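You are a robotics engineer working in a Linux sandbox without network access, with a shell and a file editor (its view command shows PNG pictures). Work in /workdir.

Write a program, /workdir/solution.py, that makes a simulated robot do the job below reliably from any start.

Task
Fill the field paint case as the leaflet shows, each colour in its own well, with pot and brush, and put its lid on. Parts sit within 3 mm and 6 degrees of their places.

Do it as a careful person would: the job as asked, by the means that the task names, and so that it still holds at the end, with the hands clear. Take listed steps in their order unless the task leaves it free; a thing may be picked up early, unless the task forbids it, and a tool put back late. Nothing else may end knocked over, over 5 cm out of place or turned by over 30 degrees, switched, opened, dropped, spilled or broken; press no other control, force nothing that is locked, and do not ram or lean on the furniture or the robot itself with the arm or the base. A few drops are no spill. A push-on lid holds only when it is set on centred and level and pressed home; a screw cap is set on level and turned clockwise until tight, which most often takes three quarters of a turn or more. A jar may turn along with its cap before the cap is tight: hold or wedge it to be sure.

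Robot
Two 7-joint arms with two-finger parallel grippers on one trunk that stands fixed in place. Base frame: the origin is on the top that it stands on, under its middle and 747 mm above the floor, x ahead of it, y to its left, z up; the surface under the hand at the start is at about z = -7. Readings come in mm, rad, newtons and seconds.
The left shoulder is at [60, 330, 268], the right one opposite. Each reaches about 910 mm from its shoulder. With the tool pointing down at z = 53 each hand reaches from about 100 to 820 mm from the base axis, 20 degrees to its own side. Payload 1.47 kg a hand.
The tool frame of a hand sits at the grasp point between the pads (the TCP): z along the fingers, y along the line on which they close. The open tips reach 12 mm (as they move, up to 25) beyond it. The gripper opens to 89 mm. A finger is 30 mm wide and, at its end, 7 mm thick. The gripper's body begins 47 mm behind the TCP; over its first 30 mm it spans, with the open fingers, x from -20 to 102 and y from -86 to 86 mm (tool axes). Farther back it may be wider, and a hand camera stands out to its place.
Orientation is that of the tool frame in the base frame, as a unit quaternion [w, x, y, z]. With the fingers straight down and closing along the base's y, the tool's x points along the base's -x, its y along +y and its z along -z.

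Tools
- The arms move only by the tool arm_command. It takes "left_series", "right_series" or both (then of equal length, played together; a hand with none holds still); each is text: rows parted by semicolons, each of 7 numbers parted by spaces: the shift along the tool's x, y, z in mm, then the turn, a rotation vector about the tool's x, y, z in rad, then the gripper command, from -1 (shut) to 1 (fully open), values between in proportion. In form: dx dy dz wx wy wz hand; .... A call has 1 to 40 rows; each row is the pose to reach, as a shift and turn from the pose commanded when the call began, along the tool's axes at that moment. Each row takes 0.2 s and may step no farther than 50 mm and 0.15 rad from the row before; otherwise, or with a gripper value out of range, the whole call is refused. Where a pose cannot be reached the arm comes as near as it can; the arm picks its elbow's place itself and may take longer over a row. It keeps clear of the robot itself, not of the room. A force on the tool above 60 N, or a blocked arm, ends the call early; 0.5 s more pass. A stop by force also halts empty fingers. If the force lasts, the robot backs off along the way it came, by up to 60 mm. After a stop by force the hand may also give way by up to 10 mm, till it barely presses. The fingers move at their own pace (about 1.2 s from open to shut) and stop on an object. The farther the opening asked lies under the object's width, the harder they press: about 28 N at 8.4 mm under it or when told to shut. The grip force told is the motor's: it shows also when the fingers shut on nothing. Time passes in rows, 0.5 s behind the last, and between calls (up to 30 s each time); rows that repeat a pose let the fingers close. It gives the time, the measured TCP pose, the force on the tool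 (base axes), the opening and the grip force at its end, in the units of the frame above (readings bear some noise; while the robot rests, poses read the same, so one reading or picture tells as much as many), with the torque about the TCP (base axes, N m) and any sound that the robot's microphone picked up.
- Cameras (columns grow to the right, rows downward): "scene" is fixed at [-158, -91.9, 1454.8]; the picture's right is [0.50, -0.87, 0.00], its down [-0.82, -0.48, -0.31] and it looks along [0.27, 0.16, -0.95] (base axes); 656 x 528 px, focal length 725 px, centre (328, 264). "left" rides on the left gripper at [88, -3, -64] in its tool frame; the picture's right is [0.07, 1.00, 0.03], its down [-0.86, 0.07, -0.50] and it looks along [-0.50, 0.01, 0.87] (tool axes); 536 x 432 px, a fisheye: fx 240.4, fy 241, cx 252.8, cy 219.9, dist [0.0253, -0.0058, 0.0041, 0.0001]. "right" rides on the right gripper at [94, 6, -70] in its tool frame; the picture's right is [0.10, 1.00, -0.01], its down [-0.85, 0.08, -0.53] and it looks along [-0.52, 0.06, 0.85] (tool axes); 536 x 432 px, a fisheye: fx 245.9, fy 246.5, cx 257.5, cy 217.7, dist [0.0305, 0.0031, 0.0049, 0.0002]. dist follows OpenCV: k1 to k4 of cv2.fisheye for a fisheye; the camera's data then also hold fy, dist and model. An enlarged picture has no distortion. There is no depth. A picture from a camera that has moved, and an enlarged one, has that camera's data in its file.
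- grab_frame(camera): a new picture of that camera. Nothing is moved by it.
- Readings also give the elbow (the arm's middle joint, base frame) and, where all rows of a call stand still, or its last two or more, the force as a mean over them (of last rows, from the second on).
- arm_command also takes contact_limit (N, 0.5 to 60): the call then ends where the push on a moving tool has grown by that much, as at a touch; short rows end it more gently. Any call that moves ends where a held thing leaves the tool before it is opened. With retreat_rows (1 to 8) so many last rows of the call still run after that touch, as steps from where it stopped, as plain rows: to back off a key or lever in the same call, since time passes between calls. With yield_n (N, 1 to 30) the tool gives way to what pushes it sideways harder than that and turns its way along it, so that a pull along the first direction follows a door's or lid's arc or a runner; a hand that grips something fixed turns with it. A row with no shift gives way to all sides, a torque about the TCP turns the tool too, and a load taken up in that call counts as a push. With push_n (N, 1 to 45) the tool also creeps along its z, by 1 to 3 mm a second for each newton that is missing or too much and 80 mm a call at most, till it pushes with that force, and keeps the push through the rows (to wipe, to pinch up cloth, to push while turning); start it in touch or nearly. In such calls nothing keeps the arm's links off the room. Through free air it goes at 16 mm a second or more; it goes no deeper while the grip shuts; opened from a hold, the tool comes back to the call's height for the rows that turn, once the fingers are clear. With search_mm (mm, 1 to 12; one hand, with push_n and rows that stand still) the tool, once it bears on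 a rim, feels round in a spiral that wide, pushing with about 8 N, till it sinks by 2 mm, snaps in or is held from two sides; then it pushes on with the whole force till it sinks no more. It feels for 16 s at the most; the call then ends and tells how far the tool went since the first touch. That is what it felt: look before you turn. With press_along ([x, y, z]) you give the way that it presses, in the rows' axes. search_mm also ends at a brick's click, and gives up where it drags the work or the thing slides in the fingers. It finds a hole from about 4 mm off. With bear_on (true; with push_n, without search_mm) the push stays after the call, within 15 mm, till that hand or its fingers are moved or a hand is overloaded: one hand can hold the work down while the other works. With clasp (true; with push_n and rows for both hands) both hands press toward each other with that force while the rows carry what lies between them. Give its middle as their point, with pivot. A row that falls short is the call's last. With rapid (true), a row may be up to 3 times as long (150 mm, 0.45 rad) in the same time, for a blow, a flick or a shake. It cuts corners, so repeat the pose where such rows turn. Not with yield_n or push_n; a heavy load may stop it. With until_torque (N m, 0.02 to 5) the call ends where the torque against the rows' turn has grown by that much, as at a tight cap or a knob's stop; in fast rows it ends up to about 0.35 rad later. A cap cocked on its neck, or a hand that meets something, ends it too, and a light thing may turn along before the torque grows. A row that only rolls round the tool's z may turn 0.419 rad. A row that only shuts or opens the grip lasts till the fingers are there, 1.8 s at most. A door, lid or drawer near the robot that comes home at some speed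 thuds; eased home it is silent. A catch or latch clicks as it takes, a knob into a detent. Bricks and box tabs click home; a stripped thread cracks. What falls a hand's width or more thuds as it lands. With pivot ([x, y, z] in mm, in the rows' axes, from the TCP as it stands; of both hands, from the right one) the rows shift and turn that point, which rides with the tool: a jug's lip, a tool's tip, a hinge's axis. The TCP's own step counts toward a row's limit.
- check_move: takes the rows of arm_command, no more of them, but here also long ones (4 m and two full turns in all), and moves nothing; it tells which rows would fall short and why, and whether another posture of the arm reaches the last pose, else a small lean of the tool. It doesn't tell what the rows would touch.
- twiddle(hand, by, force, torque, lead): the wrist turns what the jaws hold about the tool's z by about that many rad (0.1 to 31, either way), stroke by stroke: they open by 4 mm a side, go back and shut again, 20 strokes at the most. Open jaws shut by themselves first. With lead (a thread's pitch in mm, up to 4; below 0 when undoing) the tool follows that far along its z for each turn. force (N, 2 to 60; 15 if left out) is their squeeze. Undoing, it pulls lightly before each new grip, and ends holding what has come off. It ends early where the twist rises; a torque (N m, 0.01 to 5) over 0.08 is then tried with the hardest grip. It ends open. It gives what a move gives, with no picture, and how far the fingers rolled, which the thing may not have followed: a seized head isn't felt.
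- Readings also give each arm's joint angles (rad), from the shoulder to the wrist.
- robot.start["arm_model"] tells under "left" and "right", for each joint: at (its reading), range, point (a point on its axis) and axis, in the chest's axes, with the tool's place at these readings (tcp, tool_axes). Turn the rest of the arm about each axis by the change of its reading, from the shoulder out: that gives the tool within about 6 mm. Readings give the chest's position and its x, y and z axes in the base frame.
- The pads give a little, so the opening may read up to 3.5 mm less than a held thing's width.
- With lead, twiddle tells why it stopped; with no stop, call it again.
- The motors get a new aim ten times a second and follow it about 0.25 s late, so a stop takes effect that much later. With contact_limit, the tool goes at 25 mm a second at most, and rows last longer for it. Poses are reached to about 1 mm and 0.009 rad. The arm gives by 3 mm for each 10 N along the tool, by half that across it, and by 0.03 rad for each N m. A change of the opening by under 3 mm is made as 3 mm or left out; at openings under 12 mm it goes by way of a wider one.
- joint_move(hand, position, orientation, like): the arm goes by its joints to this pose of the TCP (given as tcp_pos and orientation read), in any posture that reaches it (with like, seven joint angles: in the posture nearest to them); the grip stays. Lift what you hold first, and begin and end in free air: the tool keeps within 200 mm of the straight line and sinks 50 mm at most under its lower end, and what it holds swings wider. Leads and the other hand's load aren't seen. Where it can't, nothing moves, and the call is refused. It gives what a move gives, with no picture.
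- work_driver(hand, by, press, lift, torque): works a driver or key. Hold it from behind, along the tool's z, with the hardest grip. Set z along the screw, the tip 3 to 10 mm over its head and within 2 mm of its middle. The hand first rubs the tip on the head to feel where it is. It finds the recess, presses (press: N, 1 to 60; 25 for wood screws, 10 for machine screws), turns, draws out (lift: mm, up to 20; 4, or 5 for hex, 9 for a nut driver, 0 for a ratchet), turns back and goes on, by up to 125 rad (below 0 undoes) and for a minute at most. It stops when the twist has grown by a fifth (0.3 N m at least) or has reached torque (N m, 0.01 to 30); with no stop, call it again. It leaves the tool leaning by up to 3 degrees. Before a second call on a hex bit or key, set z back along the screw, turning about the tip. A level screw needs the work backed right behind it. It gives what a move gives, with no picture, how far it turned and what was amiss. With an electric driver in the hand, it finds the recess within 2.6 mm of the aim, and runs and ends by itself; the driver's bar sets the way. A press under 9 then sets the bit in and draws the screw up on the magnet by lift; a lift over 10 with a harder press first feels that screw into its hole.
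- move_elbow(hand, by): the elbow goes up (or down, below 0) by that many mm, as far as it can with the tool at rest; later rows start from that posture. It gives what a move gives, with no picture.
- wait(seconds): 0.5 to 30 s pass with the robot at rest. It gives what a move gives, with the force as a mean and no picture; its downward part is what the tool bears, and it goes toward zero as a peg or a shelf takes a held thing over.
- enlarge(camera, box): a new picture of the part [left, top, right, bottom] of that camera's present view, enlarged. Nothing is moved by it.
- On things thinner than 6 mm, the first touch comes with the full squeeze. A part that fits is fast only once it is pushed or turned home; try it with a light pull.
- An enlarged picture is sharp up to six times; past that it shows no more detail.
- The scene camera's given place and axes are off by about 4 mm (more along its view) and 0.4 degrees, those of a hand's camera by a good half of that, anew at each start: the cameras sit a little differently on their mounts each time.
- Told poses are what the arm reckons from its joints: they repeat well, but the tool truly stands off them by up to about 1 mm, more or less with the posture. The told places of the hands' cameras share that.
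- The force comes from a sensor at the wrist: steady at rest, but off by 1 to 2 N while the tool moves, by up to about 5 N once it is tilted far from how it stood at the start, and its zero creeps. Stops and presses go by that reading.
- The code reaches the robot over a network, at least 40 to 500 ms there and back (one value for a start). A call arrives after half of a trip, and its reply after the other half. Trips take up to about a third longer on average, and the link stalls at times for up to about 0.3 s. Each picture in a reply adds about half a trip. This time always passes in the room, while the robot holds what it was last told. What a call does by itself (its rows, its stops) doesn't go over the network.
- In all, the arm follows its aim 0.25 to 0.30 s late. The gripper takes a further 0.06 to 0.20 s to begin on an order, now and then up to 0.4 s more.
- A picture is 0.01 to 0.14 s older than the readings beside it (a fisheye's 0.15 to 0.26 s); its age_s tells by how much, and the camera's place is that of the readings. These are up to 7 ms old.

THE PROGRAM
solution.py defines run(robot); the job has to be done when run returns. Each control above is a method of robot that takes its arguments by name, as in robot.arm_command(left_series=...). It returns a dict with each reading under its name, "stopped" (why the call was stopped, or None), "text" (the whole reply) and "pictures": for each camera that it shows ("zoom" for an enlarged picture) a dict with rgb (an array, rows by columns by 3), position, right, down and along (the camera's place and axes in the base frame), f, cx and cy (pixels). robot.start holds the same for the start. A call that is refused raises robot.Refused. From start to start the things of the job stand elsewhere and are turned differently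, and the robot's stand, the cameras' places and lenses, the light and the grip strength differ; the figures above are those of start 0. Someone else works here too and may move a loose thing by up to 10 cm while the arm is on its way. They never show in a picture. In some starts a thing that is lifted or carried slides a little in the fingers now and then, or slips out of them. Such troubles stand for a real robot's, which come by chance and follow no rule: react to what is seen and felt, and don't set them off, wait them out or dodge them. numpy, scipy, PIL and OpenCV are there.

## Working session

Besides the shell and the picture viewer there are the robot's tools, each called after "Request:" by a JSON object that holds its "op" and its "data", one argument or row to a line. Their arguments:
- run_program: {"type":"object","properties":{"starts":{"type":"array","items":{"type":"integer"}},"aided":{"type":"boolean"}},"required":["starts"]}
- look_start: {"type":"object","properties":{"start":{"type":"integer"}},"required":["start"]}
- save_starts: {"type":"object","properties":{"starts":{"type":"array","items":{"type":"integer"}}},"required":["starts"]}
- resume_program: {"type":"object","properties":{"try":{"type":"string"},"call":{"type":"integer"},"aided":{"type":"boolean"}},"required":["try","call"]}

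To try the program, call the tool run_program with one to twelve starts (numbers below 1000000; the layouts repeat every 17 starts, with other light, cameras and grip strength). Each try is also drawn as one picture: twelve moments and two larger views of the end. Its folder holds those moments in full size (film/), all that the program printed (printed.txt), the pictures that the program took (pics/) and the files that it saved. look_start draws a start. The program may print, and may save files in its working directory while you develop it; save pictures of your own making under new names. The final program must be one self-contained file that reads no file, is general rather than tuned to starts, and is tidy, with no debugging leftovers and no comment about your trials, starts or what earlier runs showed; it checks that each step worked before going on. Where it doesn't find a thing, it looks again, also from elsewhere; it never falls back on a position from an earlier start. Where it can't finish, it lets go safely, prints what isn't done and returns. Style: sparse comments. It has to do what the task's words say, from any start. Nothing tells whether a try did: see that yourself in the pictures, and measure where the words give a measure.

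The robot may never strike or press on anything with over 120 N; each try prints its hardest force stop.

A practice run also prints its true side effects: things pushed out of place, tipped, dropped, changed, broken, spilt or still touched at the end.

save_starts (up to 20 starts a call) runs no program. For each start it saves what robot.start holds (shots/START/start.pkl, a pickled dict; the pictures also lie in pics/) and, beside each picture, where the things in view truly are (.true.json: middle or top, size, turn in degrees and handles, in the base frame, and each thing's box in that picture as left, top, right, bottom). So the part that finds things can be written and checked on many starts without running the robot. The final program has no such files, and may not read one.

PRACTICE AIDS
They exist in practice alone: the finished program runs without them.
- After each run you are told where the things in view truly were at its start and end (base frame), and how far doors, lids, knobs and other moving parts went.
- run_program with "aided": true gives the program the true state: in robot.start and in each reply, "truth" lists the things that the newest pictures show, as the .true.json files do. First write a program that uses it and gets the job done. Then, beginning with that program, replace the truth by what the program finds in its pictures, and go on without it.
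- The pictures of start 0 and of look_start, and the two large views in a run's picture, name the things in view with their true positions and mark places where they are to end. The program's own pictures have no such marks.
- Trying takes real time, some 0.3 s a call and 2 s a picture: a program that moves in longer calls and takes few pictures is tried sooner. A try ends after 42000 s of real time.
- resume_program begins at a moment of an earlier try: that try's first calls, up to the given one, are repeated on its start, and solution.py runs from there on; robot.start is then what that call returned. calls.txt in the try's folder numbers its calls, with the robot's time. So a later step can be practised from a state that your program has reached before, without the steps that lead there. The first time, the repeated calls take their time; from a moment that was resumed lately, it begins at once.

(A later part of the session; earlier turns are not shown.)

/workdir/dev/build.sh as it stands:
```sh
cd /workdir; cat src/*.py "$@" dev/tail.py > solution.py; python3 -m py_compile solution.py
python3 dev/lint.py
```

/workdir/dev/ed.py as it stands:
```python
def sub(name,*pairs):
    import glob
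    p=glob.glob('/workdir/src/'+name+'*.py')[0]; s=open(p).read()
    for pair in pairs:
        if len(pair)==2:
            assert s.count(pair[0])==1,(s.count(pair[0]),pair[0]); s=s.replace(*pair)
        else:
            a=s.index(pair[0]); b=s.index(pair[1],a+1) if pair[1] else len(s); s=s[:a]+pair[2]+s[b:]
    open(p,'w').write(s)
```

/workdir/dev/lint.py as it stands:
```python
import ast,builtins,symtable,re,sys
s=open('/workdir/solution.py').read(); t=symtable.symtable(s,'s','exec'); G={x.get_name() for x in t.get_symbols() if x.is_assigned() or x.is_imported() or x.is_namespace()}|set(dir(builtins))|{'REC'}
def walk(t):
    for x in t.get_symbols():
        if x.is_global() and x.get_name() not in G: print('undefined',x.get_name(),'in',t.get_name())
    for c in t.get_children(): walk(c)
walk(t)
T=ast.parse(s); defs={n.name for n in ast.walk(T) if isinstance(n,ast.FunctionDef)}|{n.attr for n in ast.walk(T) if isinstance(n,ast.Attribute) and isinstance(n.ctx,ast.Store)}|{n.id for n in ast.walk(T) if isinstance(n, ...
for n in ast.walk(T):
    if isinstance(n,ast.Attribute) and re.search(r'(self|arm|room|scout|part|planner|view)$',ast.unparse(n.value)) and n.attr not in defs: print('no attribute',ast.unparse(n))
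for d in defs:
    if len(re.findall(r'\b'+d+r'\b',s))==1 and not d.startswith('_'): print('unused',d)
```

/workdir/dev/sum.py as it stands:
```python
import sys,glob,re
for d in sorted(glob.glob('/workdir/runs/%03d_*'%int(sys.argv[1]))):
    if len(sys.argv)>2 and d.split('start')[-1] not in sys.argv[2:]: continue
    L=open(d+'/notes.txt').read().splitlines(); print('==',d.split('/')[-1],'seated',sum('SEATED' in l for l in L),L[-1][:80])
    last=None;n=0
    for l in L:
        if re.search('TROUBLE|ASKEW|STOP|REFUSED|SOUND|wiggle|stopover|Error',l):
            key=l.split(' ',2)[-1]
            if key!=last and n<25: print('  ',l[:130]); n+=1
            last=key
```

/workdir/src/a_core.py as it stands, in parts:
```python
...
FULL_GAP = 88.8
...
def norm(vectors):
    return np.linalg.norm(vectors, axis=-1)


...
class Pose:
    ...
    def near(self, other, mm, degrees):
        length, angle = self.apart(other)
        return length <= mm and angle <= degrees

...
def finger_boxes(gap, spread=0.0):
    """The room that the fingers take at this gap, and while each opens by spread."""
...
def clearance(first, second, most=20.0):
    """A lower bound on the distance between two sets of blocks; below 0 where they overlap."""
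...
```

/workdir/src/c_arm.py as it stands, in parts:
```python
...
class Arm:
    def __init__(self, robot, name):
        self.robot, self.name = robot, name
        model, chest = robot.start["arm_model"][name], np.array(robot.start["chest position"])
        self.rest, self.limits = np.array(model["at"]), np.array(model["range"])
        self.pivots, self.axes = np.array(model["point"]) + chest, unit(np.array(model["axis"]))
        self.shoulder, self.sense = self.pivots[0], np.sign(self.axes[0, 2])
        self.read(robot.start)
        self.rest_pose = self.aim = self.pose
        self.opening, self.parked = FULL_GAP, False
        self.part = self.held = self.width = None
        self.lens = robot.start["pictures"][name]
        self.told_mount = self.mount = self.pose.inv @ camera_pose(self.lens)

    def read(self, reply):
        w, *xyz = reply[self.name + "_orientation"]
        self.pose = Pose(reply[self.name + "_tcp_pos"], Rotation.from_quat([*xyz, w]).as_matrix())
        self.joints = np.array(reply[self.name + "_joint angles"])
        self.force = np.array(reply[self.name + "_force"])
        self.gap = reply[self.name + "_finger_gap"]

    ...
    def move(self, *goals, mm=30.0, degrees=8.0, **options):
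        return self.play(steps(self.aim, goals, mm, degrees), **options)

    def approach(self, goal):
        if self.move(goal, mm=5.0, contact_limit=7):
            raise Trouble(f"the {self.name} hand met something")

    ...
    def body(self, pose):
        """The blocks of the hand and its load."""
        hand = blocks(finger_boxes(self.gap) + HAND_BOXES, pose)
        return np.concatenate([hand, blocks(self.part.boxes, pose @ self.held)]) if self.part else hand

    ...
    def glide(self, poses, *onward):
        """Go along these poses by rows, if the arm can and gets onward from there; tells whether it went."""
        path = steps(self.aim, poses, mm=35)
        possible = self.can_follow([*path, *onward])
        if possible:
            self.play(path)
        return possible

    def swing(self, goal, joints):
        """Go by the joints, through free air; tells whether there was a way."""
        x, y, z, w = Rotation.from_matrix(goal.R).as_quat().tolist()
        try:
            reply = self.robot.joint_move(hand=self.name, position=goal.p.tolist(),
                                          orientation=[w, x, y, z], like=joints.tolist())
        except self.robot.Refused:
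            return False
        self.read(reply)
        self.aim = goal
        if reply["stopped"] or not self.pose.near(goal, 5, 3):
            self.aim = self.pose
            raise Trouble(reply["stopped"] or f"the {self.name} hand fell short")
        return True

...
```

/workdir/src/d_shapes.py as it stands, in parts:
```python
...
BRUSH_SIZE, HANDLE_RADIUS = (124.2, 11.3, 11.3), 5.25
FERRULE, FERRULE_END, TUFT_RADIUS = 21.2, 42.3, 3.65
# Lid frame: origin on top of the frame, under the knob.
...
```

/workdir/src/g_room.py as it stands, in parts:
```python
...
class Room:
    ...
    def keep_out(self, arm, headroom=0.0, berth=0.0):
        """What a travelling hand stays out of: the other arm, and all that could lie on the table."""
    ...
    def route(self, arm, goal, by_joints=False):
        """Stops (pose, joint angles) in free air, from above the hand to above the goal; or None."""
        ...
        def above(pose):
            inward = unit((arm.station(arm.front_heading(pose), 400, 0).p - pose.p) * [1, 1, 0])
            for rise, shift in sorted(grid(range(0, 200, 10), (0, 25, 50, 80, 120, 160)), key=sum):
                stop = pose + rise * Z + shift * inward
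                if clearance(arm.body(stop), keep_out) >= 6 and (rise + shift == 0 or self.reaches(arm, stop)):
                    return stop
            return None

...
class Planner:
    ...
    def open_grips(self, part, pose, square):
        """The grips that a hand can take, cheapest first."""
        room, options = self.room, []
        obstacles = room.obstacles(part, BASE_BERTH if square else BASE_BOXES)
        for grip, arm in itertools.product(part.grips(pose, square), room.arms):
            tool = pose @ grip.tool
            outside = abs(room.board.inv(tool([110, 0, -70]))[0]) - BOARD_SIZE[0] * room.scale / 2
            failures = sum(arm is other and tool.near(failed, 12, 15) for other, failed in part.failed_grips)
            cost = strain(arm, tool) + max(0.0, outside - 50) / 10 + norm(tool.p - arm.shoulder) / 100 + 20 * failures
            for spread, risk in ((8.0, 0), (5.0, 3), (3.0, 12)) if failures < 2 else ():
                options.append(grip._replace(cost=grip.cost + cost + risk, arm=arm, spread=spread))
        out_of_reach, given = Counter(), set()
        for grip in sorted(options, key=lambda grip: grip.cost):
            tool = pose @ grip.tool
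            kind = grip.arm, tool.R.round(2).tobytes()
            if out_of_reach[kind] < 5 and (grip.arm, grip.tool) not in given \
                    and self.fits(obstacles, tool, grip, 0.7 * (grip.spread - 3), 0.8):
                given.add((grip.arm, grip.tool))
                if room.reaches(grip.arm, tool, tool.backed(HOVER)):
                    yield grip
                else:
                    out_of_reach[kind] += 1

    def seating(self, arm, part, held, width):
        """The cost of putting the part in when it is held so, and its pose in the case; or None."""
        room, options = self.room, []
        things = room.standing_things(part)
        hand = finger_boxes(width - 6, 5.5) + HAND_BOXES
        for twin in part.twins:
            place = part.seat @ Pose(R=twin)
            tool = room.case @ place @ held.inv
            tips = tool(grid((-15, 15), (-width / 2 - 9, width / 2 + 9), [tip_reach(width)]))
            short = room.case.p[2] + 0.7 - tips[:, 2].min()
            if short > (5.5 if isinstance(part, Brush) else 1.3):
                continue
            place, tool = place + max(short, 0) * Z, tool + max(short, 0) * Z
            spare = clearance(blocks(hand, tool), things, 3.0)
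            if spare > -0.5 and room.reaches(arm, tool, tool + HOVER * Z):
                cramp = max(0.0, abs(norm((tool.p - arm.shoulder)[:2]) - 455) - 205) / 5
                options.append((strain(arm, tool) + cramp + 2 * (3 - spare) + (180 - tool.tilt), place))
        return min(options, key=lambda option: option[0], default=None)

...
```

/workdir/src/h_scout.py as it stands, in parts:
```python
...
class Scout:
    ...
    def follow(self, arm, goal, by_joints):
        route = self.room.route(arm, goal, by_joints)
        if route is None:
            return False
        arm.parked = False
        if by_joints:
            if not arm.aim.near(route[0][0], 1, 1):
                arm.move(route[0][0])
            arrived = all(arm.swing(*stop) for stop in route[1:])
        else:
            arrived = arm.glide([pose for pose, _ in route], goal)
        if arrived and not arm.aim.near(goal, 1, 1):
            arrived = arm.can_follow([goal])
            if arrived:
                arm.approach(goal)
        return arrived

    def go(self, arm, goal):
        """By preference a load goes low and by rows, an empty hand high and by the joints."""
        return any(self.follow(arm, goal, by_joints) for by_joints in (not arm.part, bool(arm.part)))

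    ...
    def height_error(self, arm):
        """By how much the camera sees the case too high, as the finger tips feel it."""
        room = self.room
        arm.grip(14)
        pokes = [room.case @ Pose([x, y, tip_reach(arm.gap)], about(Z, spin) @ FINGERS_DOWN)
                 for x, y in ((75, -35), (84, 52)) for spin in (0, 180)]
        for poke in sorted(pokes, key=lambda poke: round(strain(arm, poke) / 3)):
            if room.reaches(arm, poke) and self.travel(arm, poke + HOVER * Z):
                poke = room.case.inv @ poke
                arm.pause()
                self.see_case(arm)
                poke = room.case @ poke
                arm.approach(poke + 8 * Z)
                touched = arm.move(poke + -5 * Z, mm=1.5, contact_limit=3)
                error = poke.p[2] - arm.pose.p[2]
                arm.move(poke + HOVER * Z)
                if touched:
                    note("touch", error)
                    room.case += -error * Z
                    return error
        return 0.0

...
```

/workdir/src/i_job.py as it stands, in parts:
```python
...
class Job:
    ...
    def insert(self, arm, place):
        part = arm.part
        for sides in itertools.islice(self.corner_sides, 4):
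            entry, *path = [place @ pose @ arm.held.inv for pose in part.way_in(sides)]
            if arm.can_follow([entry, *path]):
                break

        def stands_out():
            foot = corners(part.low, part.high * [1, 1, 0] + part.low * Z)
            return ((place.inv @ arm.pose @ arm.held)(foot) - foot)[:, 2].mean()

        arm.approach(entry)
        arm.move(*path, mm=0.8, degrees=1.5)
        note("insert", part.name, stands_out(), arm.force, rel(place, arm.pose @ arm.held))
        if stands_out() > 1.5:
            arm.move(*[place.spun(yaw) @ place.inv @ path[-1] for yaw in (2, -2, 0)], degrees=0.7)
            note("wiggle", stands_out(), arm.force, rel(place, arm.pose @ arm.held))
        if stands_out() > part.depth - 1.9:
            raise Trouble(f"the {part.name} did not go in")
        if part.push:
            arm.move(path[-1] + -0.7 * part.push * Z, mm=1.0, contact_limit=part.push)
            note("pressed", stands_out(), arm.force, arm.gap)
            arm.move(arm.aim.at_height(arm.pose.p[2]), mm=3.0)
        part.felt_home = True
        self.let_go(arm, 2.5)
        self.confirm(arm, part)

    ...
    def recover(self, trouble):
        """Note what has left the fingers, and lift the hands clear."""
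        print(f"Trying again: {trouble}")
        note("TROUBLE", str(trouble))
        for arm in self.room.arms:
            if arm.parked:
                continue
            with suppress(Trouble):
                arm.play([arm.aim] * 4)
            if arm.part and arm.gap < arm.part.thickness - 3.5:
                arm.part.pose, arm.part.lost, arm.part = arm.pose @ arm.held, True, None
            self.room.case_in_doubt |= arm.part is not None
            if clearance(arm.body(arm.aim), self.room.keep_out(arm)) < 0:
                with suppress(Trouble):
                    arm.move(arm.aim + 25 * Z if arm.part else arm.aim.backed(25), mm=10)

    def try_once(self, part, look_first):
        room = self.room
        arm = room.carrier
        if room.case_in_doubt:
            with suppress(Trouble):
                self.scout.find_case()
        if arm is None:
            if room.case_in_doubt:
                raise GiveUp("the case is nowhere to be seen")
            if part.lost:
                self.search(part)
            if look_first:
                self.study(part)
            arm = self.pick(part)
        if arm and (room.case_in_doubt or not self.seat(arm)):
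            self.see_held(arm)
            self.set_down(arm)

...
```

View /workdir/runs/024_start7/film.png

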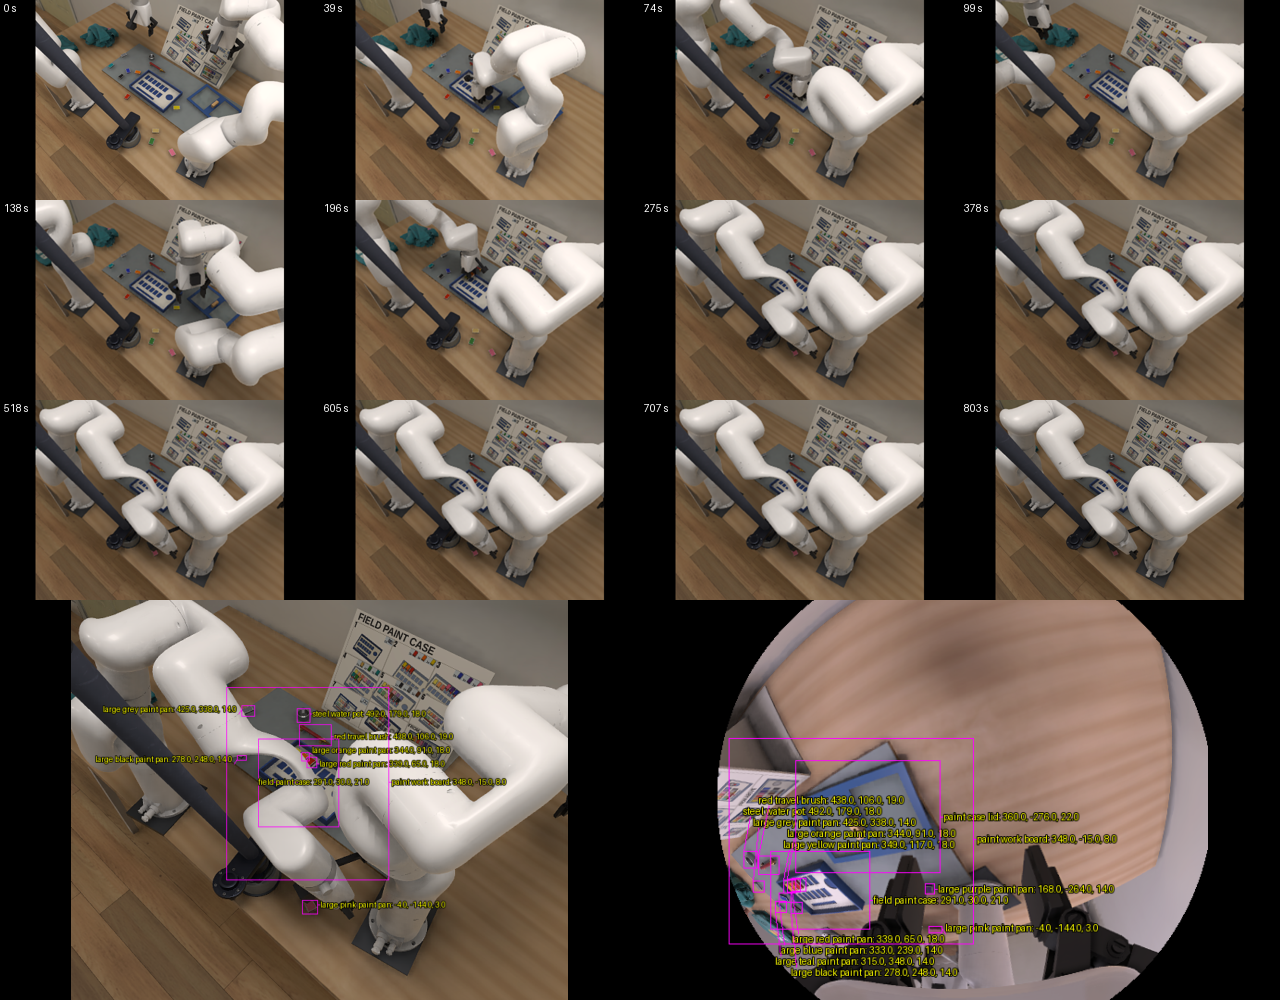

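```bash
cd /workdir && cat > /tmp/e.py <<'E'
exec(open('/workdir/dev/ed.py').read())
sub('d',("21.2, 42.3, 3.65","21.2, 42.6, 3.6"))
sub('c',("        self.opening, self.parked = FULL_GAP, False\n","        self.opening, self.parked, self.way_back = FULL_GAP, False, []\n"),
("    def swing(self, goal, joints):",'''    def back_out(self):
        """A hand that went sideways into a narrow place leaves it the way it came."""
        way, self.way_back = self.way_back, []
        return bool(way) and self.glide(way)

    def swing(self, goal, joints):'''))
sub('g',("(0, 25, 50, 80, 120, 160)","(0, 25, 50, 80, 120, 160, 210)"),
("((8.0, 0), (5.0, 3), (3.0, 12))","((8.0, 0), (5.0, 3), (3.0, 12), (2.0, 25))"),
("finger_boxes(width - 6, 5.5)","finger_boxes(width - 6, 4.0)"))
sub('h',("""            if not arm.aim.near(route[0][0], 1, 1):
                arm.move(route[0][0])
            arrived = all(arm.swing(*stop) for stop in route[1:])
""","""            risen = arm.aim.near(route[0][0], 1, 1) or arm.glide([route[0][0]])
            arrived = risen and all(arm.swing(*stop) for stop in route[1:])
"""),
("""            if arrived:
                arm.approach(goal)
""","""            if arrived:
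                arm.way_back = [goal, arm.aim] if norm((goal.p - arm.aim.p)[:2]) > 60 else []
                arm.approach(goal)
"""),
("        return any(self.follow(","        arm.back_out()\n        return any(self.follow("),
("((75, -35), (84, 52))","((75, -35), (84, 44))"))
sub('i',("""            self.room.case_in_doubt |= arm.part is not None
            if clearance(arm.body(arm.aim), self.room.keep_out(arm)) < 0:
                with suppress(Trouble):
                    arm.move(""","""            with suppress(Trouble):
                if not arm.back_out() and clearance(arm.body(arm.aim), self.room.keep_out(arm)) < 0:
                    arm.move("""),
("""        if room.case_in_doubt:
            with suppress(Trouble):
""","""        if room.case_in_doubt and not (arm and isinstance(part, Lid)):
            with suppress(Trouble):
"""),
("contact_limit=part.push)","contact_limit=max(part.push - arm.force[2], 3.0))"))
E
python /tmp/e.py && sh dev/build.sh && grep "pressed" runs/024_start*/notes.txt | awk '{print $1,$4,$5,$6,$7,$8}' | sort -k1,1 -s | awk '{l[$1]=$0} END{for(k in l) print l[k]}' | sort | tail -3; for s in 8 9 14 15 16; do grep -A1 "insert lid" runs/024_start$s/notes.txt | cut -c1-120; done; cat dev/plan_test.py
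```

```text
runs/024_start9/notes.txt:#834 0.54 [0. 0.7 1.8] 37.20
runs/024_start9/notes.txt:#935 0.35 [-1.2 0. 1.6] 32.00
runs/024_start9/notes.txt:#985 -2.90 [-1. -2.3 4.7] 15.20
#790 t999 insert lid 1.10 [0.4 0.3 0.9] [ 0.4  0.1  1.1  0.  -0.  -0. ]
#791 t1004 pressed -2.89 [ 0.8  0.9 -1. ] 15.30
#984 t1051 insert lid 0.60 [-1.8 -2.7  3.2] [-0.1 -0.4  0.6  0.1  0.   0. ]
#985 t1056 pressed -2.90 [-1.  -2.3  4.7] 15.20
#789 t1070 insert lid 0.73 [-2.8 -2.2  7.7] [ 0.2 -0.5  0.7 -0.1  0.1  0.1]
#790 t1074 STOP stopped in row 15 (left hand): the force on the tool passed its limit at 60 N (the readings are from aft
--
#869 t1174 insert lid 0.68 [-1.  -0.8  2.5] [ 0.3 -0.   0.7 -0.1  0.   0. ]
#870 t1179 pressed -3.32 [-0.8 -1.4  4.8] 15.20
#967 t1270 insert lid 0.48 [ 0.4  0.8 -0.1] [ 0.1 -0.   0.5  0.   0.1  0. ]
#968 t1276 pressed -7.12 [0.1 0.7 2.3] 15.50
#1116 t1283 insert lid 0.73 [-0.8 -0.8  0. ] [ 0.1  0.4  0.7  0.  -0.1  0. ]
#1117 t1288 pressed -2.87 [-1.3 -1.8  3.4] 15.70
exec(open('/workdir/dev/lib.py').read())
import time
def note(*a): pass
NAMES='yellow orange red pink purple blue teal green beige brown grey black'.split()
CASES={0:(281,46,-91),1:(286,306,-94),10:(306,130,-102),11:(280,40,-93),12:(278,-48,-80),13:(326,-90,-79),14:(305,348,-91)}
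def make(n):
    T={}
    for k in range(n,37,17): T={**truth(k),**T}
    room=Room([Arm(Fake(n),k) for k in ('right','left')]); lid=T['paint case lid']; s=room.scale=lid['size'][0]/246
    room.board_top=lid['foot_top_z'][0]; room.table_top=room.board_top-10.5*s
    if n in CASES: x,y,a=CASES[n]; room.case=Pose([x,y,0]).spun(a)
    elif 'field paint case' in T: room.case=Pose(T['field paint case']['centre']).spun(T['field paint case']['yaw'])
    elif 'paint work board' in T: room.case=Pose(T['paint work board']['centre']).spun(T['paint work board']['yaw'])@Pose([-33*s,-66*s,0])
    else: room.case=Pose(T['paint case leaflet']['centre']).spun(T['paint case leaflet']['yaw'])@Pose([-33*s,-337,0])
    room.case=room.case.at_height(room.board_top+8.7*s); room.board=room.case@Pose(np.array([33,66,-8.7])*s); room.leaflet=room.case@Pose([168,264,26],about(X,60))
    room.parts=[Pan(k,s,None) for k in range(12)]+[Brush(s,True),Pot(s),Lid(s)]
    for p,name in zip(room.parts,[f'large {c} paint pan' for c in NAMES]+['red travel brush','steel water pot','paint case lid']):
        if name not in T: continue
        t=T[name]; p.pose=Pose(t['centre']).spun(t['yaw']); p.lost=False; p.t=t
        if t['tilt']>80: p.pose=p.pose@Pose(R=about(Y,90))
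        if 'brush' not in name: p.pose=p.pose+(room.floor(p.pose.p)-p.pose(corners(p.low,p.high))[:,2].min())*Z
        if 5<t['tilt']<80: p.pose=p.pose.at_height(room.board_top+6)
    return room
def go(room,a,goal):
    r=room.route(a,goal,not a.part); a.aim=goal; a.joints=a.solve(goal); return '' if r else 'NOROUTE'
if __name__=='__main__':
  for n in map(int,sys.argv[1:]):
    room=make(n); pl=Planner(room); out=[]; t0=time.time()
    for p in room.parts:
        txt=''
        for k in range(3):
            if p.lost: break
            g=next(pl.grips_for(p),None)
            if g is None: txt+='NONE%s'%p.pose.p.round(); break
            txt+=g.arm.name[0]+'%d'%g.cost
            a=g.arm; txt+=go(room,a,(p.pose@g.tool).backed(HOVER)); a.part,a.held,a.gap=p,g.tool.inv,g.width; a.aim=p.pose@g.tool+HOVER*Z; a.joints=a.solve(a.aim)
            if a.joints is None: txt+='NOLIFT'; a.joints=a.solve(p.pose@g.tool)
            st=pl.seating(g.arm,p,p.like(g.tool.inv,Pose(R=FINGERS_DOWN)) if isinstance(p,Brush) else g.tool.inv,g.width)
            if st: txt+=go(room,a,room.case@st[1]@a.held.inv+HOVER*Z); a.part=None; a.gap=56; break
            tool=next(pl.stopovers(g.arm,p,g.tool.inv,g.width)); txt+='(%d,%d lean%d)>'%(*p.pose.p[:2],180-(p.pose@g.tool).tilt)
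            txt+=go(room,a,tool+45*Z); a.part=None; a.gap=56
            p.pose=(tool@g.tool.inv).levelled().at_height(room.board_top-p.low[2])
        p.seated=True; p.lost=False; out.append(txt)
    print(n,*out,'%.0fs'%(time.time()-t0),flush=True)
```

```bash
cd /workdir && (OMP_NUM_THREADS=1 python dev/plan_test.py 0 1 2 3 4 5 6 7 8 > /tmp/p1.txt 2>&1 &  OMP_NUM_THREADS=1 python dev/plan_test.py 9 10 11 12 13 14 15 16 > /tmp/p2.txt 2>&1; wait); cat /tmp/p1.txt /tmp/p2.txt
```

```text
0 r9 l8 l10 r6 l11 r9 r7 l8 l13 l6(242,408 lean10)>l4 l21 l5 l9 l4 r6 5s
1 l16 l33 l10 l10 l9 l10 l8(137,482 lean10)>l8 l11 l12 l17(249,683 lean20)>l16 r17 r4 l30 l5 l11 20s
2 l7 r26 r8 r7 r18(137,-413 lean30)>r7 r8 r29 r5 l20(122,-254 lean0)>l10 l8 l6 l3 l6 l5 r5 7s
3 r9 l7 r17 r10 l10 r15 l3 l23 r4 r15(169,366 lean0)>r10 l6 r12 l6 l3 r6 5s
4 l12 l11 r16 l11 l10 l8 l11 r4 l8 l8 l13(192,24 lean0)>r4 l5 l11 l5 r6 5s
5 r11 l10 r8 l13 l7 r24(163,179 lean0)>l6 r4 l8(103,-229 lean10)>r5 r5 r7(178,251 lean0)>r7 r11 r6 r12 l4 r6 7s
6 l7 r7 r7(149,224 lean0)>r9 r10 l7 l6(191,-296 lean0)>l10 r7 l11 l6 r5 r6 l30 r6 l5 r6 6s
7 r36 l12 l11 l7(34,-211 lean0)>l11 l7(168,-264 lean0)>l10 l8 l8 l6 r5 l12 l10 l6 r8 l5 r6 5s
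8 r11 r21 l14 l10 r9 l10 l7 r15(85,-21 lean10)>r4 r5 l13 l4 r28 l10 l5 r6 5s
9 l9 l12 r19 l10 l11 r39 l7 l11 r8 r4 l5 l4 l11 l4 r6 5s
10 r8 r21 l9 r6 l12 r6 r6(165,261 lean0)>l7 l29 l8 l11 l5 r7 r7 l5 r7 5s
11 r16 l8 l14 r11 l7 l34 r6 l7 l8 r10 l6 r7 l7 l4 r6 3s
12 r10 l34 l10 r35 l12 l10 r4 r9 l8 r6 l6 l5 l7 l4 r5 4s
13 l7 r8 r13 l10 l22 l8 l7 r5 r11 r6 r5 r24(188,249 lean0)>l5 l7 l5 r6 4s
14 l9 l16 l11 l12 l11 l13(194,523 lean0)>l13 l5 l8 r8(156,206 lean0)>l8 l9 l10 l10 l26 l5 l7 16s
15 l6 l27 l7 l7(119,-210 lean0)>l9 r9 r13(59,83 lean0)>r11 l3 l20(169,-304 lean0)>l10 r30 l8 l6 r9 l10 l3 r6 9s
16 r9 l7(172,-287 lean0)>l12 r11 l10 l8(70,-219 lean10)>l12 r7 l6 l6 l10 l6 l11(52,-82 lean19)>r5 l8 l9 l5 r6 7s
```

Request:
{"op": "run_program", "data": {
  "starts": [7,28,30,18,19,17],
  "aided": true
}}

```text
start 7: the program ran to its end; ended at 932 s after 887 calls; force stops 0; side effects: none; picture: runs/025_start7/film.png
truly, at the start (base frame, mm): large yellow paint pan middle [250.0, -118.0, 14.0], turned -150.0 degrees; large orange paint pan middle [351.0, 185.0, 14.0], turned -164.0 degrees; large red paint pan middle [186.0, 141.0, 3.0], turned 89.0 degrees; large pink paint pan middle [34.0, -211.0, 3.0], turned 149.0 degrees; large purple paint pan middle [168.0, -264.0, 14.0], turned -35.0 degrees; large blue paint pan middle [333.0, 239.0, 14.0], turned 141.0 degrees; large teal paint pan middle [315.0, 348.0, 14.0], turned 84.0 degrees; large green paint pan middle [34.0, -105.0, 3.0], turned -78.0 degrees; large beige paint pan middle [89.0, -92.0, 3.0], turned -151.0 degrees; large brown paint pan middle [224.0, -277.0, 14.0], turned -140.0 degrees; large grey paint pan middle [425.0, 338.0, 14.0], turned -114.0 degrees; large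 black paint pan middle [278.0, 248.0, 14.0], turned -95.0 degrees; steel water pot middle [492.0, 179.0, 18.0], turned 5.0 degrees; red travel brush middle [438.0, 106.0, 19.0], turned -101.0 degrees; paint case lid middle [360.0, -276.0, 22.0], turned -109.0 degrees; field paint case middle [290.0, 30.0, 21.0], turned -101.0 degrees
truly, at the end (base frame, mm): large yellow paint pan middle [350.0, 119.0, 18.0], turned -101.0 degrees; large orange paint pan middle [345.0, 93.0, 18.0], turned 79.0 degrees; large red paint pan middle [340.0, 67.0, 18.0], turned 80.0 degrees; large pink paint pan middle [335.0, 41.0, 18.0], turned 79.0 degrees; large purple paint pan middle [331.0, 16.0, 18.0], turned -101.0 degrees; large blue paint pan middle [326.0, -11.0, 18.0], turned 80.0 degrees; large teal paint pan middle [302.0, 127.0, 18.0], turned 79.0 degrees; large green paint pan middle [297.0, 102.0, 18.0], turned -101.0 degrees; large beige paint pan middle [292.0, 75.0, 18.0], turned -101.0 degrees; large brown paint pan middle [287.0, 50.0, 18.0], turned 79.0 degrees; large grey paint pan middle [282.0, 24.0, 18.0], turned -101.0 degrees; large black paint pan middle [277.0, -2.0, 18.0], turned -100.0 degrees; steel water pot middle [293.0, -54.0, 22.0], turned -7.0 degrees; red travel brush middle [249.0, 70.0, 18.0], turned -100.0 degrees; paint case lid middle [293.0, 31.0, 43.0], turned -101.0 degrees; folded teal t-shirt middle [242.0, 729.0, 29.0], turned -100.0 degrees
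Done: the case is filled and its lid is on.
real 1120 s, cpu 53 s, 267 MB

start 28: the program ran to its end; ended at 887 s after 767 calls; force stops 0; side effects: none; picture: runs/025_start28/film.png
truly, at the start (base frame, mm): large yellow paint pan middle [258.0, -123.0, 15.0], turned -28.0 degrees; large orange paint pan middle [323.0, 269.0, 15.0], turned -173.0 degrees; large red paint pan middle [264.0, -351.0, 15.0], turned -72.0 degrees; large pink paint pan middle [156.0, 25.0, 5.0], turned 89.0 degrees; large purple paint pan middle [283.0, 210.0, 15.0], turned 139.0 degrees; large blue paint pan middle [201.0, -316.0, 15.0], turned 40.0 degrees; large teal paint pan middle [42.0, 128.0, 5.0], turned -157.0 degrees; large green paint pan middle [192.0, -179.0, 15.0], turned 160.0 degrees; large brown paint pan middle [269.0, 307.0, 15.0], turned -23.0 degrees; large grey paint pan middle [379.0, 367.0, 15.0], turned -67.0 degrees; large black paint pan middle [104.0, 135.0, 5.0], turned -32.0 degrees; steel water pot middle [475.0, 297.0, 19.0], turned 50.0 degrees; red travel brush middle [419.0, 139.0, 20.0], turned -93.0 degrees; paint case lid middle [407.0, -246.0, 24.0], turned 87.0 degrees; paint case leaflet middle [617.0, -9.0, 131.0], turned -93.0 degrees; teal t-shirt middle [401.0, 601.0, 29.0], its own corners (two of the hem, then the upper outer ends) [[325.0, 626.0, 0.0], [389.0, 573.0, 3.0], [385.0, 516.0, 0.0], [350.0, 693.0, 0.0]], the middle of its top edge [498.0, 572.0, 8.0], 18% lying open
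truly, at the end (base frame, mm): large yellow paint pan middle [328.0, 138.0, 20.0], turned 88.0 degrees; large orange paint pan middle [327.0, 111.0, 20.0], turned 87.0 degrees; large red paint pan middle [326.0, 84.0, 20.0], turned -93.0 degrees; large pink paint pan middle [325.0, 58.0, 20.0], turned 87.0 degrees; large purple paint pan middle [324.0, 30.0, 20.0], turned 87.0 degrees; large blue paint pan middle [323.0, 4.0, 20.0], turned -93.0 degrees; large teal paint pan middle [278.0, 140.0, 20.0], turned -93.0 degrees; large green paint pan middle [277.0, 113.0, 20.0], turned 88.0 degrees; large beige paint pan middle [276.0, 87.0, 20.0], turned -93.0 degrees; large brown paint pan middle [275.0, 60.0, 20.0], turned -93.0 degrees; large grey paint pan middle [273.0, 33.0, 20.0], turned -93.0 degrees; large black paint pan middle [272.0, 6.0, 20.0], turned -92.0 degrees; steel water pot middle [295.0, -45.0, 24.0], turned -14.0 degrees; red travel brush middle [234.0, 74.0, 20.0], turned -93.0 degrees; paint case lid middle [283.0, 42.0, 45.0], turned 87.0 degrees; folded teal t-shirt middle [133.0, 724.0, 30.0], turned -91.0 degrees
Done: the case is filled and its lid is on.
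real 1011 s, cpu 35 s, 277 MB

start 30: the program ran to its end; ended at 797 s after 743 calls; force stops 0; side effects: none; picture: runs/025_start30/film.png
truly, at the start (base frame, mm): large yellow paint pan middle [340.0, 212.0, 15.0], turned -11.0 degrees; large orange paint pan middle [361.0, -422.0, 15.0], turned -48.0 degrees; large red paint pan middle [218.0, 215.0, 15.0], turned -30.0 degrees; large pink paint pan middle [229.0, -302.0, 5.0], turned -82.0 degrees; large purple paint pan middle [234.0, -244.0, 5.0], turned -90.0 degrees; large blue paint pan middle [124.0, -6.0, 5.0], turned 102.0 degrees; large teal paint pan middle [333.0, 278.0, 11.0], turned -136.0 degrees; large green paint pan middle [364.0, -342.0, 15.0], turned -138.0 degrees; large beige paint pan middle [210.0, -63.0, 5.0], turned -159.0 degrees; large brown paint pan middle [242.0, 83.0, 15.0], turned -144.0 degrees; large grey paint pan middle [331.0, -283.0, 15.0], turned 31.0 degrees; large black paint pan middle [187.0, 252.0, 5.0], turned -102.0 degrees; steel water pot middle [464.0, 165.0, 19.0], turned -179.0 degrees; red travel brush middle [436.0, 37.0, 21.0], turned -79.0 degrees; paint case lid middle [517.0, -349.0, 24.0], turned 108.0 degrees; field paint case middle [326.0, -90.0, 23.0], turned -79.0 degrees
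truly, at the end (base frame, mm): large yellow paint pan middle [356.0, 13.0, 20.0], turned -79.0 degrees; large orange paint pan middle [361.0, -13.0, 20.0], turned 101.0 degrees; large red paint pan middle [366.0, -39.0, 20.0], turned -79.0 degrees; large pink paint pan middle [371.0, -65.0, 20.0], turned 101.0 degrees; large purple paint pan middle [376.0, -91.0, 20.0], turned -79.0 degrees; large blue paint pan middle [381.0, -117.0, 20.0], turned 101.0 degrees; large teal paint pan middle [307.0, 4.0, 20.0], turned 101.0 degrees; large green paint pan middle [311.0, -22.0, 20.0], turned -79.0 degrees; large beige paint pan middle [316.0, -48.0, 20.0], turned -79.0 degrees; large brown paint pan middle [321.0, -74.0, 20.0], turned -79.0 degrees; large grey paint pan middle [326.0, -100.0, 20.0], turned 101.0 degrees; large black paint pan middle [331.0, -126.0, 20.0], turned 101.0 degrees; steel water pot middle [365.0, -169.0, 24.0], turned -165.0 degrees; red travel brush middle [279.0, -69.0, 20.0], turned -79.0 degrees; paint case lid middle [334.0, -89.0, 45.0], turned 101.0 degrees; teal t-shirt middle [312.0, 484.0, 29.0], its own corners (two of the hem, then the upper outer ends) [[232.0, 490.0, 1.0], [306.0, 454.0, 4.0], [316.0, 398.0, 0.0], [241.0, 561.0, 0.0]], the middle of its top edge [413.0, 478.0, 8.0], 18% lying open
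Done: the case is filled and its lid is on.
real 973 s, cpu 33 s, 294 MB

start 18: the program ran to its end; ended at 1017 s after 840 calls; force stops 0; side effects: none; picture: runs/025_start18/film.png
truly, at the start (base frame, mm): large yellow paint pan middle [308.0, 665.0, 7.0], turned 87.0 degrees; large red paint pan middle [198.0, -51.0, 13.0], turned -71.0 degrees; large pink paint pan middle [286.0, 15.0, 13.0], turned 97.0 degrees; large purple paint pan middle [250.0, 134.0, 13.0], turned 126.0 degrees; large blue paint pan middle [362.0, 630.0, 13.0], turned 10.0 degrees; large teal paint pan middle [137.0, 482.0, 2.0], turned 35.0 degrees; large green paint pan middle [266.0, 522.0, 13.0], turned 5.0 degrees; large beige paint pan middle [331.0, 493.0, 13.0], turned 39.0 degrees; large brown paint pan middle [248.0, 679.0, 7.0], turned 74.0 degrees; large black paint pan middle [249.0, -85.0, 13.0], turned 15.0 degrees; steel water pot middle [459.0, 550.0, 17.0], turned 59.0 degrees; red travel brush middle [441.0, 396.0, 14.0], turned 102.0 degrees; paint case lid middle [404.0, 31.0, 22.0], turned 92.0 degrees; paint case leaflet middle [622.0, 248.0, 129.0], turned -94.0 degrees; paint work board middle [351.0, 267.0, 7.0], turned -94.0 degrees; folded teal t-shirt middle [157.0, 993.0, 27.0], turned -93.0 degrees
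truly, at the end (base frame, mm): large yellow paint pan middle [339.0, 405.0, 17.0], turned -95.0 degrees; large orange paint pan middle [337.0, 379.0, 17.0], turned -95.0 degrees; large red paint pan middle [335.0, 352.0, 17.0], turned 85.0 degrees; large pink paint pan middle [333.0, 325.0, 17.0], turned 86.0 degrees; large purple paint pan middle [330.0, 298.0, 17.0], turned -95.0 degrees; large blue paint pan middle [328.0, 271.0, 17.0], turned -95.0 degrees; large teal paint pan middle [288.0, 410.0, 17.0], turned 85.0 degrees; large green paint pan middle [286.0, 383.0, 17.0], turned 85.0 degrees; large beige paint pan middle [284.0, 356.0, 17.0], turned 86.0 degrees; large brown paint pan middle [281.0, 329.0, 17.0], turned 85.0 degrees; large grey paint pan middle [280.0, 302.0, 17.0], turned -94.0 degrees; large black paint pan middle [278.0, 275.0, 17.0], turned 86.0 degrees; steel water pot middle [299.0, 223.0, 22.0], turned -31.0 degrees; red travel brush middle [242.0, 347.0, 17.0], turned -95.0 degrees; paint case lid middle [290.0, 310.0, 43.0], turned 85.0 degrees; teal t-shirt middle [422.0, 863.0, 26.0], its own corners (two of the hem, then the upper outer ends) [[346.0, 889.0, -2.0], [409.0, 835.0, 1.0], [404.0, 779.0, -3.0], [374.0, 956.0, -3.0]], the middle of its top edge [518.0, 831.0, 5.0], 18% lying open
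Done: the case is filled and its lid is on.
real 1158 s, cpu 43 s, 283 MB

start 19: the program ran to its end; ended at 988 s after 862 calls; force stops 0; side effects: none; picture: runs/025_start19/film.png
truly, at the start (base frame, mm): large yellow paint pan middle [209.0, 156.0, 10.0], turned 174.0 degrees; large orange paint pan middle [253.0, -380.0, 10.0], turned 28.0 degrees; large red paint pan middle [147.0, -2.0, -1.0], turned 49.0 degrees; large pink paint pan middle [282.0, -361.0, 10.0], turned 32.0 degrees; large purple paint pan middle [137.0, -413.0, -1.0], turned 120.0 degrees; large blue paint pan middle [252.0, -437.0, 10.0], turned -86.0 degrees; large teal paint pan middle [168.0, 57.0, -1.0], turned -141.0 degrees; large green paint pan middle [172.0, -139.0, -1.0], turned -1.0 degrees; large beige paint pan middle [122.0, -254.0, -1.0], turned -51.0 degrees; large brown paint pan middle [250.0, 67.0, 10.0], turned 173.0 degrees; large grey paint pan middle [370.0, 129.0, 10.0], turned -135.0 degrees; large black paint pan middle [275.0, 264.0, 6.0], turned -3.0 degrees; steel water pot middle [451.0, 125.0, 14.0], turned -134.0 degrees; red travel brush middle [417.0, 19.0, 15.0], turned -86.0 degrees; paint case lid middle [432.0, -353.0, 19.0], turned 102.0 degrees; paint work board middle [359.0, -125.0, 4.0], turned -86.0 degrees
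truly, at the end (base frame, mm): large yellow paint pan middle [330.0, 4.0, 15.0], turned 92.0 degrees; large orange paint pan middle [331.0, -23.0, 15.0], turned 92.0 degrees; large red paint pan middle [332.0, -50.0, 15.0], turned 92.0 degrees; large pink paint pan middle [333.0, -77.0, 15.0], turned 93.0 degrees; large purple paint pan middle [334.0, -104.0, 15.0], turned -89.0 degrees; large blue paint pan middle [335.0, -131.0, 15.0], turned 92.0 degrees; large teal paint pan middle [280.0, 2.0, 15.0], turned -88.0 degrees; large green paint pan middle [281.0, -25.0, 15.0], turned 91.0 degrees; large beige paint pan middle [281.0, -53.0, 15.0], turned -88.0 degrees; large brown paint pan middle [283.0, -79.0, 15.0], turned -88.0 degrees; large grey paint pan middle [284.0, -106.0, 15.0], turned 92.0 degrees; large black paint pan middle [285.0, -133.0, 15.0], turned -87.0 degrees; steel water pot middle [311.0, -183.0, 19.0], turned -138.0 degrees; red travel brush middle [241.0, -68.0, 15.0], turned -88.0 degrees; paint case lid middle [292.0, -98.0, 40.0], turned 92.0 degrees; teal t-shirt middle [345.0, 475.0, 23.0], its own corners (two of the hem, then the upper outer ends) [[267.0, 491.0, -5.0], [336.0, 446.0, -2.0], [339.0, 389.0, -6.0], [284.0, 560.0, -6.0]], the middle of its top edge [445.0, 457.0, 2.0], 18% lying open
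Done: the case is filled and its lid is on.
real 1133 s, cpu 42 s, 273 MB

start 17: the program ran to its end; ended at 897 s after 799 calls; force stops 0; side effects: none; picture: runs/025_start17/film.png
truly, at the start (base frame, mm): large yellow paint pan middle [131.0, 149.0, -1.0], turned 134.0 degrees; large orange paint pan middle [308.0, 295.0, 10.0], turned -134.0 degrees; large red paint pan middle [309.0, 205.0, 10.0], turned 67.0 degrees; large pink paint pan middle [265.0, -250.0, 10.0], turned -129.0 degrees; large purple paint pan middle [219.0, -309.0, 10.0], turned -14.0 degrees; large blue paint pan middle [186.0, 231.0, 7.0], turned -86.0 degrees; large teal paint pan middle [293.0, -126.0, 10.0], turned -165.0 degrees; large green paint pan middle [85.0, -115.0, -1.0], turned 13.0 degrees; large beige paint pan middle [103.0, -185.0, -1.0], turned -125.0 degrees; large brown paint pan middle [243.0, 408.0, 8.0], turned -47.0 degrees; large grey paint pan middle [166.0, -74.0, -1.0], turned 161.0 degrees; large black paint pan middle [359.0, 411.0, 6.0], turned 133.0 degrees; steel water pot middle [447.0, 307.0, 14.0], turned -21.0 degrees; red travel brush middle [420.0, 151.0, 15.0], turned 89.0 degrees; paint case lid middle [432.0, -238.0, 19.0], turned 90.0 degrees; paint case leaflet middle [621.0, 5.0, 125.0], turned -91.0 degrees
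truly, at the end (base frame, mm): large yellow paint pan middle [326.0, 149.0, 14.0], turned 90.0 degrees; large orange paint pan middle [327.0, 122.0, 14.0], turned 90.0 degrees; large red paint pan middle [327.0, 95.0, 14.0], turned -90.0 degrees; large pink paint pan middle [326.0, 67.0, 14.0], turned -90.0 degrees; large purple paint pan middle [326.0, 40.0, 14.0], turned -90.0 degrees; large blue paint pan middle [326.0, 12.0, 14.0], turned 90.0 degrees; large teal paint pan middle [274.0, 149.0, 14.0], turned -90.0 degrees; large green paint pan middle [275.0, 122.0, 14.0], turned 90.0 degrees; large beige paint pan middle [275.0, 94.0, 14.0], turned -90.0 degrees; large brown paint pan middle [275.0, 67.0, 14.0], turned -90.0 degrees; large grey paint pan middle [275.0, 40.0, 14.0], turned 90.0 degrees; large black paint pan middle [274.0, 12.0, 14.0], turned 90.0 degrees; steel water pot middle [300.0, -39.0, 19.0], turned -77.0 degrees; red travel brush middle [233.0, 80.0, 14.0], turned -90.0 degrees; paint case lid middle [432.0, -238.0, 19.0], turned 90.0 degrees; teal t-shirt middle [388.0, 609.0, 23.0], its own corners (two of the hem, then the upper outer ends) [[311.0, 632.0, -6.0], [376.0, 581.0, -3.0], [374.0, 524.0, -6.0], [335.0, 699.0, -6.0]], the middle of its top edge [486.0, 583.0, 2.0], 18% lying open
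Not done. Not in place: pan 1, lid
real 1023 s, cpu 42 s, 274 MB
```

```bash
cd /workdir && cp solution.py dev/sol_025.py; python dev/sum.py 25; tail -75 runs/025_start17/notes.txt | grep -v "inspect .* ok" | grep "pan 1 \|case" | cut -c1-150
```

```text
== 025_start17 seated 16 #797 t885 inspect pot ok [ 0.3  0.8  0.8 -0.   0.   0. ]
   #333 t372 TROUBLE there is no place to set the pan 6 down
   #342 t383 stopover [227.87 234.14  37.43] 160.00 27.01
   #478 t550 stopover [ 224.47 -133.85   34.81] 162.00 1.29
   #564 t653 TROUBLE the pan 11 is not where it was
   #720 t831 inspect pan 1 ASKEW [0. 0. 0. 0. 0. 0.]
== 025_start18 seated 15 #836 t1011 SEATED lid [-0.3 -0.6  1.  -0.  -0.  -0. ]
   #190 t213 stopover [305.37 627.77  33.84] 160.00 2.22
   #351 t414 TROUBLE the left hand fell short
   #425 t509 stopover [278.71 604.39  35.36] 170.00 0.99
   #458 t547 TROUBLE the left hand fell short
   #533 t632 stopover [340.61 493.22  35.65] 180.00 1.53
   #567 t676 wiggle -0.81 [ 0.4 -2.2  0.8] [-0.4  0.8 -0.8  0.1  0.2 -0.5]
   #584 t694 TROUBLE the pan 10 lies otherwise than it seemed
   #610 t724 stopover [278.54 609.71  33.9 ] 130.00 20.53
== 025_start19 seated 15 #858 t982 SEATED lid [-0.2 -0.6  0.6 -0.   0.   0. ]
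   #210 t229 stopover [ 301.97 -474.42   32.15] 170.00 0.27
   #244 t273 wiggle -0.67 [-0.2  0.  -0.3] [-0.7 -0.3 -0.7 -0.1  0.  -0.3]
   #307 t346 wiggle -0.60 [-0.6  0.3  0. ] [ 0.6 -0.1 -0.6 -0.  -0.2  0.1]
   #337 t382 stopover [ 308.85 -478.33   34.83] 160.00 6.57
   #359 t404 TROUBLE the right hand met something
   #404 t450 stopover [ 320.35 -476.23   30.53] 180.00 0.35
   #454 t506 TROUBLE the pan 6 is not where it was
   #589 t660 stopover [ 285.84 -276.15   34.81] 160.00 1.12
   #663 t761 wiggle -0.68 [-0.6 -0.8  0.5] [-0.4 -0.5 -0.7 -0.2 -0.1 -0. ]
== 025_start28 seated 15 #763 t880 SEATED lid [-1.  -0.1  0.6 -0.  -0.   0.1]
   #172 t172 TROUBLE the right hand met something
   #268 t289 TROUBLE the pan 4 is not where it was
   #493 t559 stopover [ 238.3  -167.51   38.81] 164.00 1.37
== 025_start30 seated 15 #739 t792 SEATED lid [-1.2  0.1  0.8 -0.   0.   0.1]
   #261 t265 wiggle 2.45 [ 0.  -0.3  4.9] [ 1.3 -1.7  2.4 -0.1 -0.5 -0.3]
   #261 t265 TROUBLE the pan 3 did not go in
   #307 t312 stopover [ 353.27 -418.24   40.54] 160.00 0.42
   #534 t570 wiggle 2.12 [-0.7 -2.1  7.4] [ 1.  -1.4  2.1 -0.2 -0.3  0.1]
   #534 t570 TROUBLE the pan 10 did not go in
== 025_start7 seated 16 #883 t926 SEATED lid [-0.4 -0.6  0.5 -0.  -0.   0.1]
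   #280 t273 stopover [ 210.46 -187.28   38.85] 160.00 0.66
   #381 t376 stopover [ 215.23 -203.09   38.22] 162.00 0.78
   #697 t732 ASKEW brush [-2.6  0.  -0.  -0.   0.   0.4]
   #726 t767 ASKEW brush [-2.9  0.1 -0.   0.  -0.   0.3]
   #795 t828 inspect brush ASKEW [ 2.8  0.   0.   0.  -0.   0.7]
   #817 t856 ASKEW brush [ 2.7 -0.1 -0.  -0.  -0.  -0.7]
#735 t831 grip pan 1 left 33.70 33.15 2.00 [   0.    0.  -23.   -0.   -0. -180.]
#741 t845 case 0.63 [-0.2 -0.1 -0.2  0.   0.   0. ]
#742 t845 exam pan 1 [327.43 149.56  14.79] 0.84 0.61 [ 0.8 -0.2  1.   0.2 -0.6 -0. ]
#742 t845 SEATED pan 1 [ 0.6 -0.2  0.7 -0.   0.   0.1]
#748 t850 case 0.82 [ 0.1 -0.1  0.1  0.   0.  -0. ]
#749 t850 exam pan 1 [327.38 149.47  14.86] 0.74 0.47 [28.   0.2  0.7  0.2  0.4 -0.1]
#749 t850 inspect pan 1 ASKEW [0. 0. 0. 0. 0. 0.]
#766 t862 grip pan 1 right 34.17 33.15 2.00 [  0.   0. -23.   0.   0.   0.]
#773 t873 case 0.80 [-0.1 -0.5 -0.1  0.  -0.  -0.1]
#774 t873 exam pan 1 [326.97 149.51  14.75] 0.80 0.89 [-0.4 -0.3  0.8 -0.2  0.9  0.1]
#774 t873 SEATED pan 1 [-0.4 -0.3  0.8 -0.2  0.9  0.1]
#783 t885 case 0.80 [0.1 0.7 0.3 0.  0.  0.1]
#784 t885 exam pan 1 [327.52 149.49  15.02] 0.72 0.00 [27.4  0.2 -0.  -0.   0.   0. ]
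#784 t885 inspect pan 1 ASKEW [0. 0. 0. 0. 0. 0.]
```

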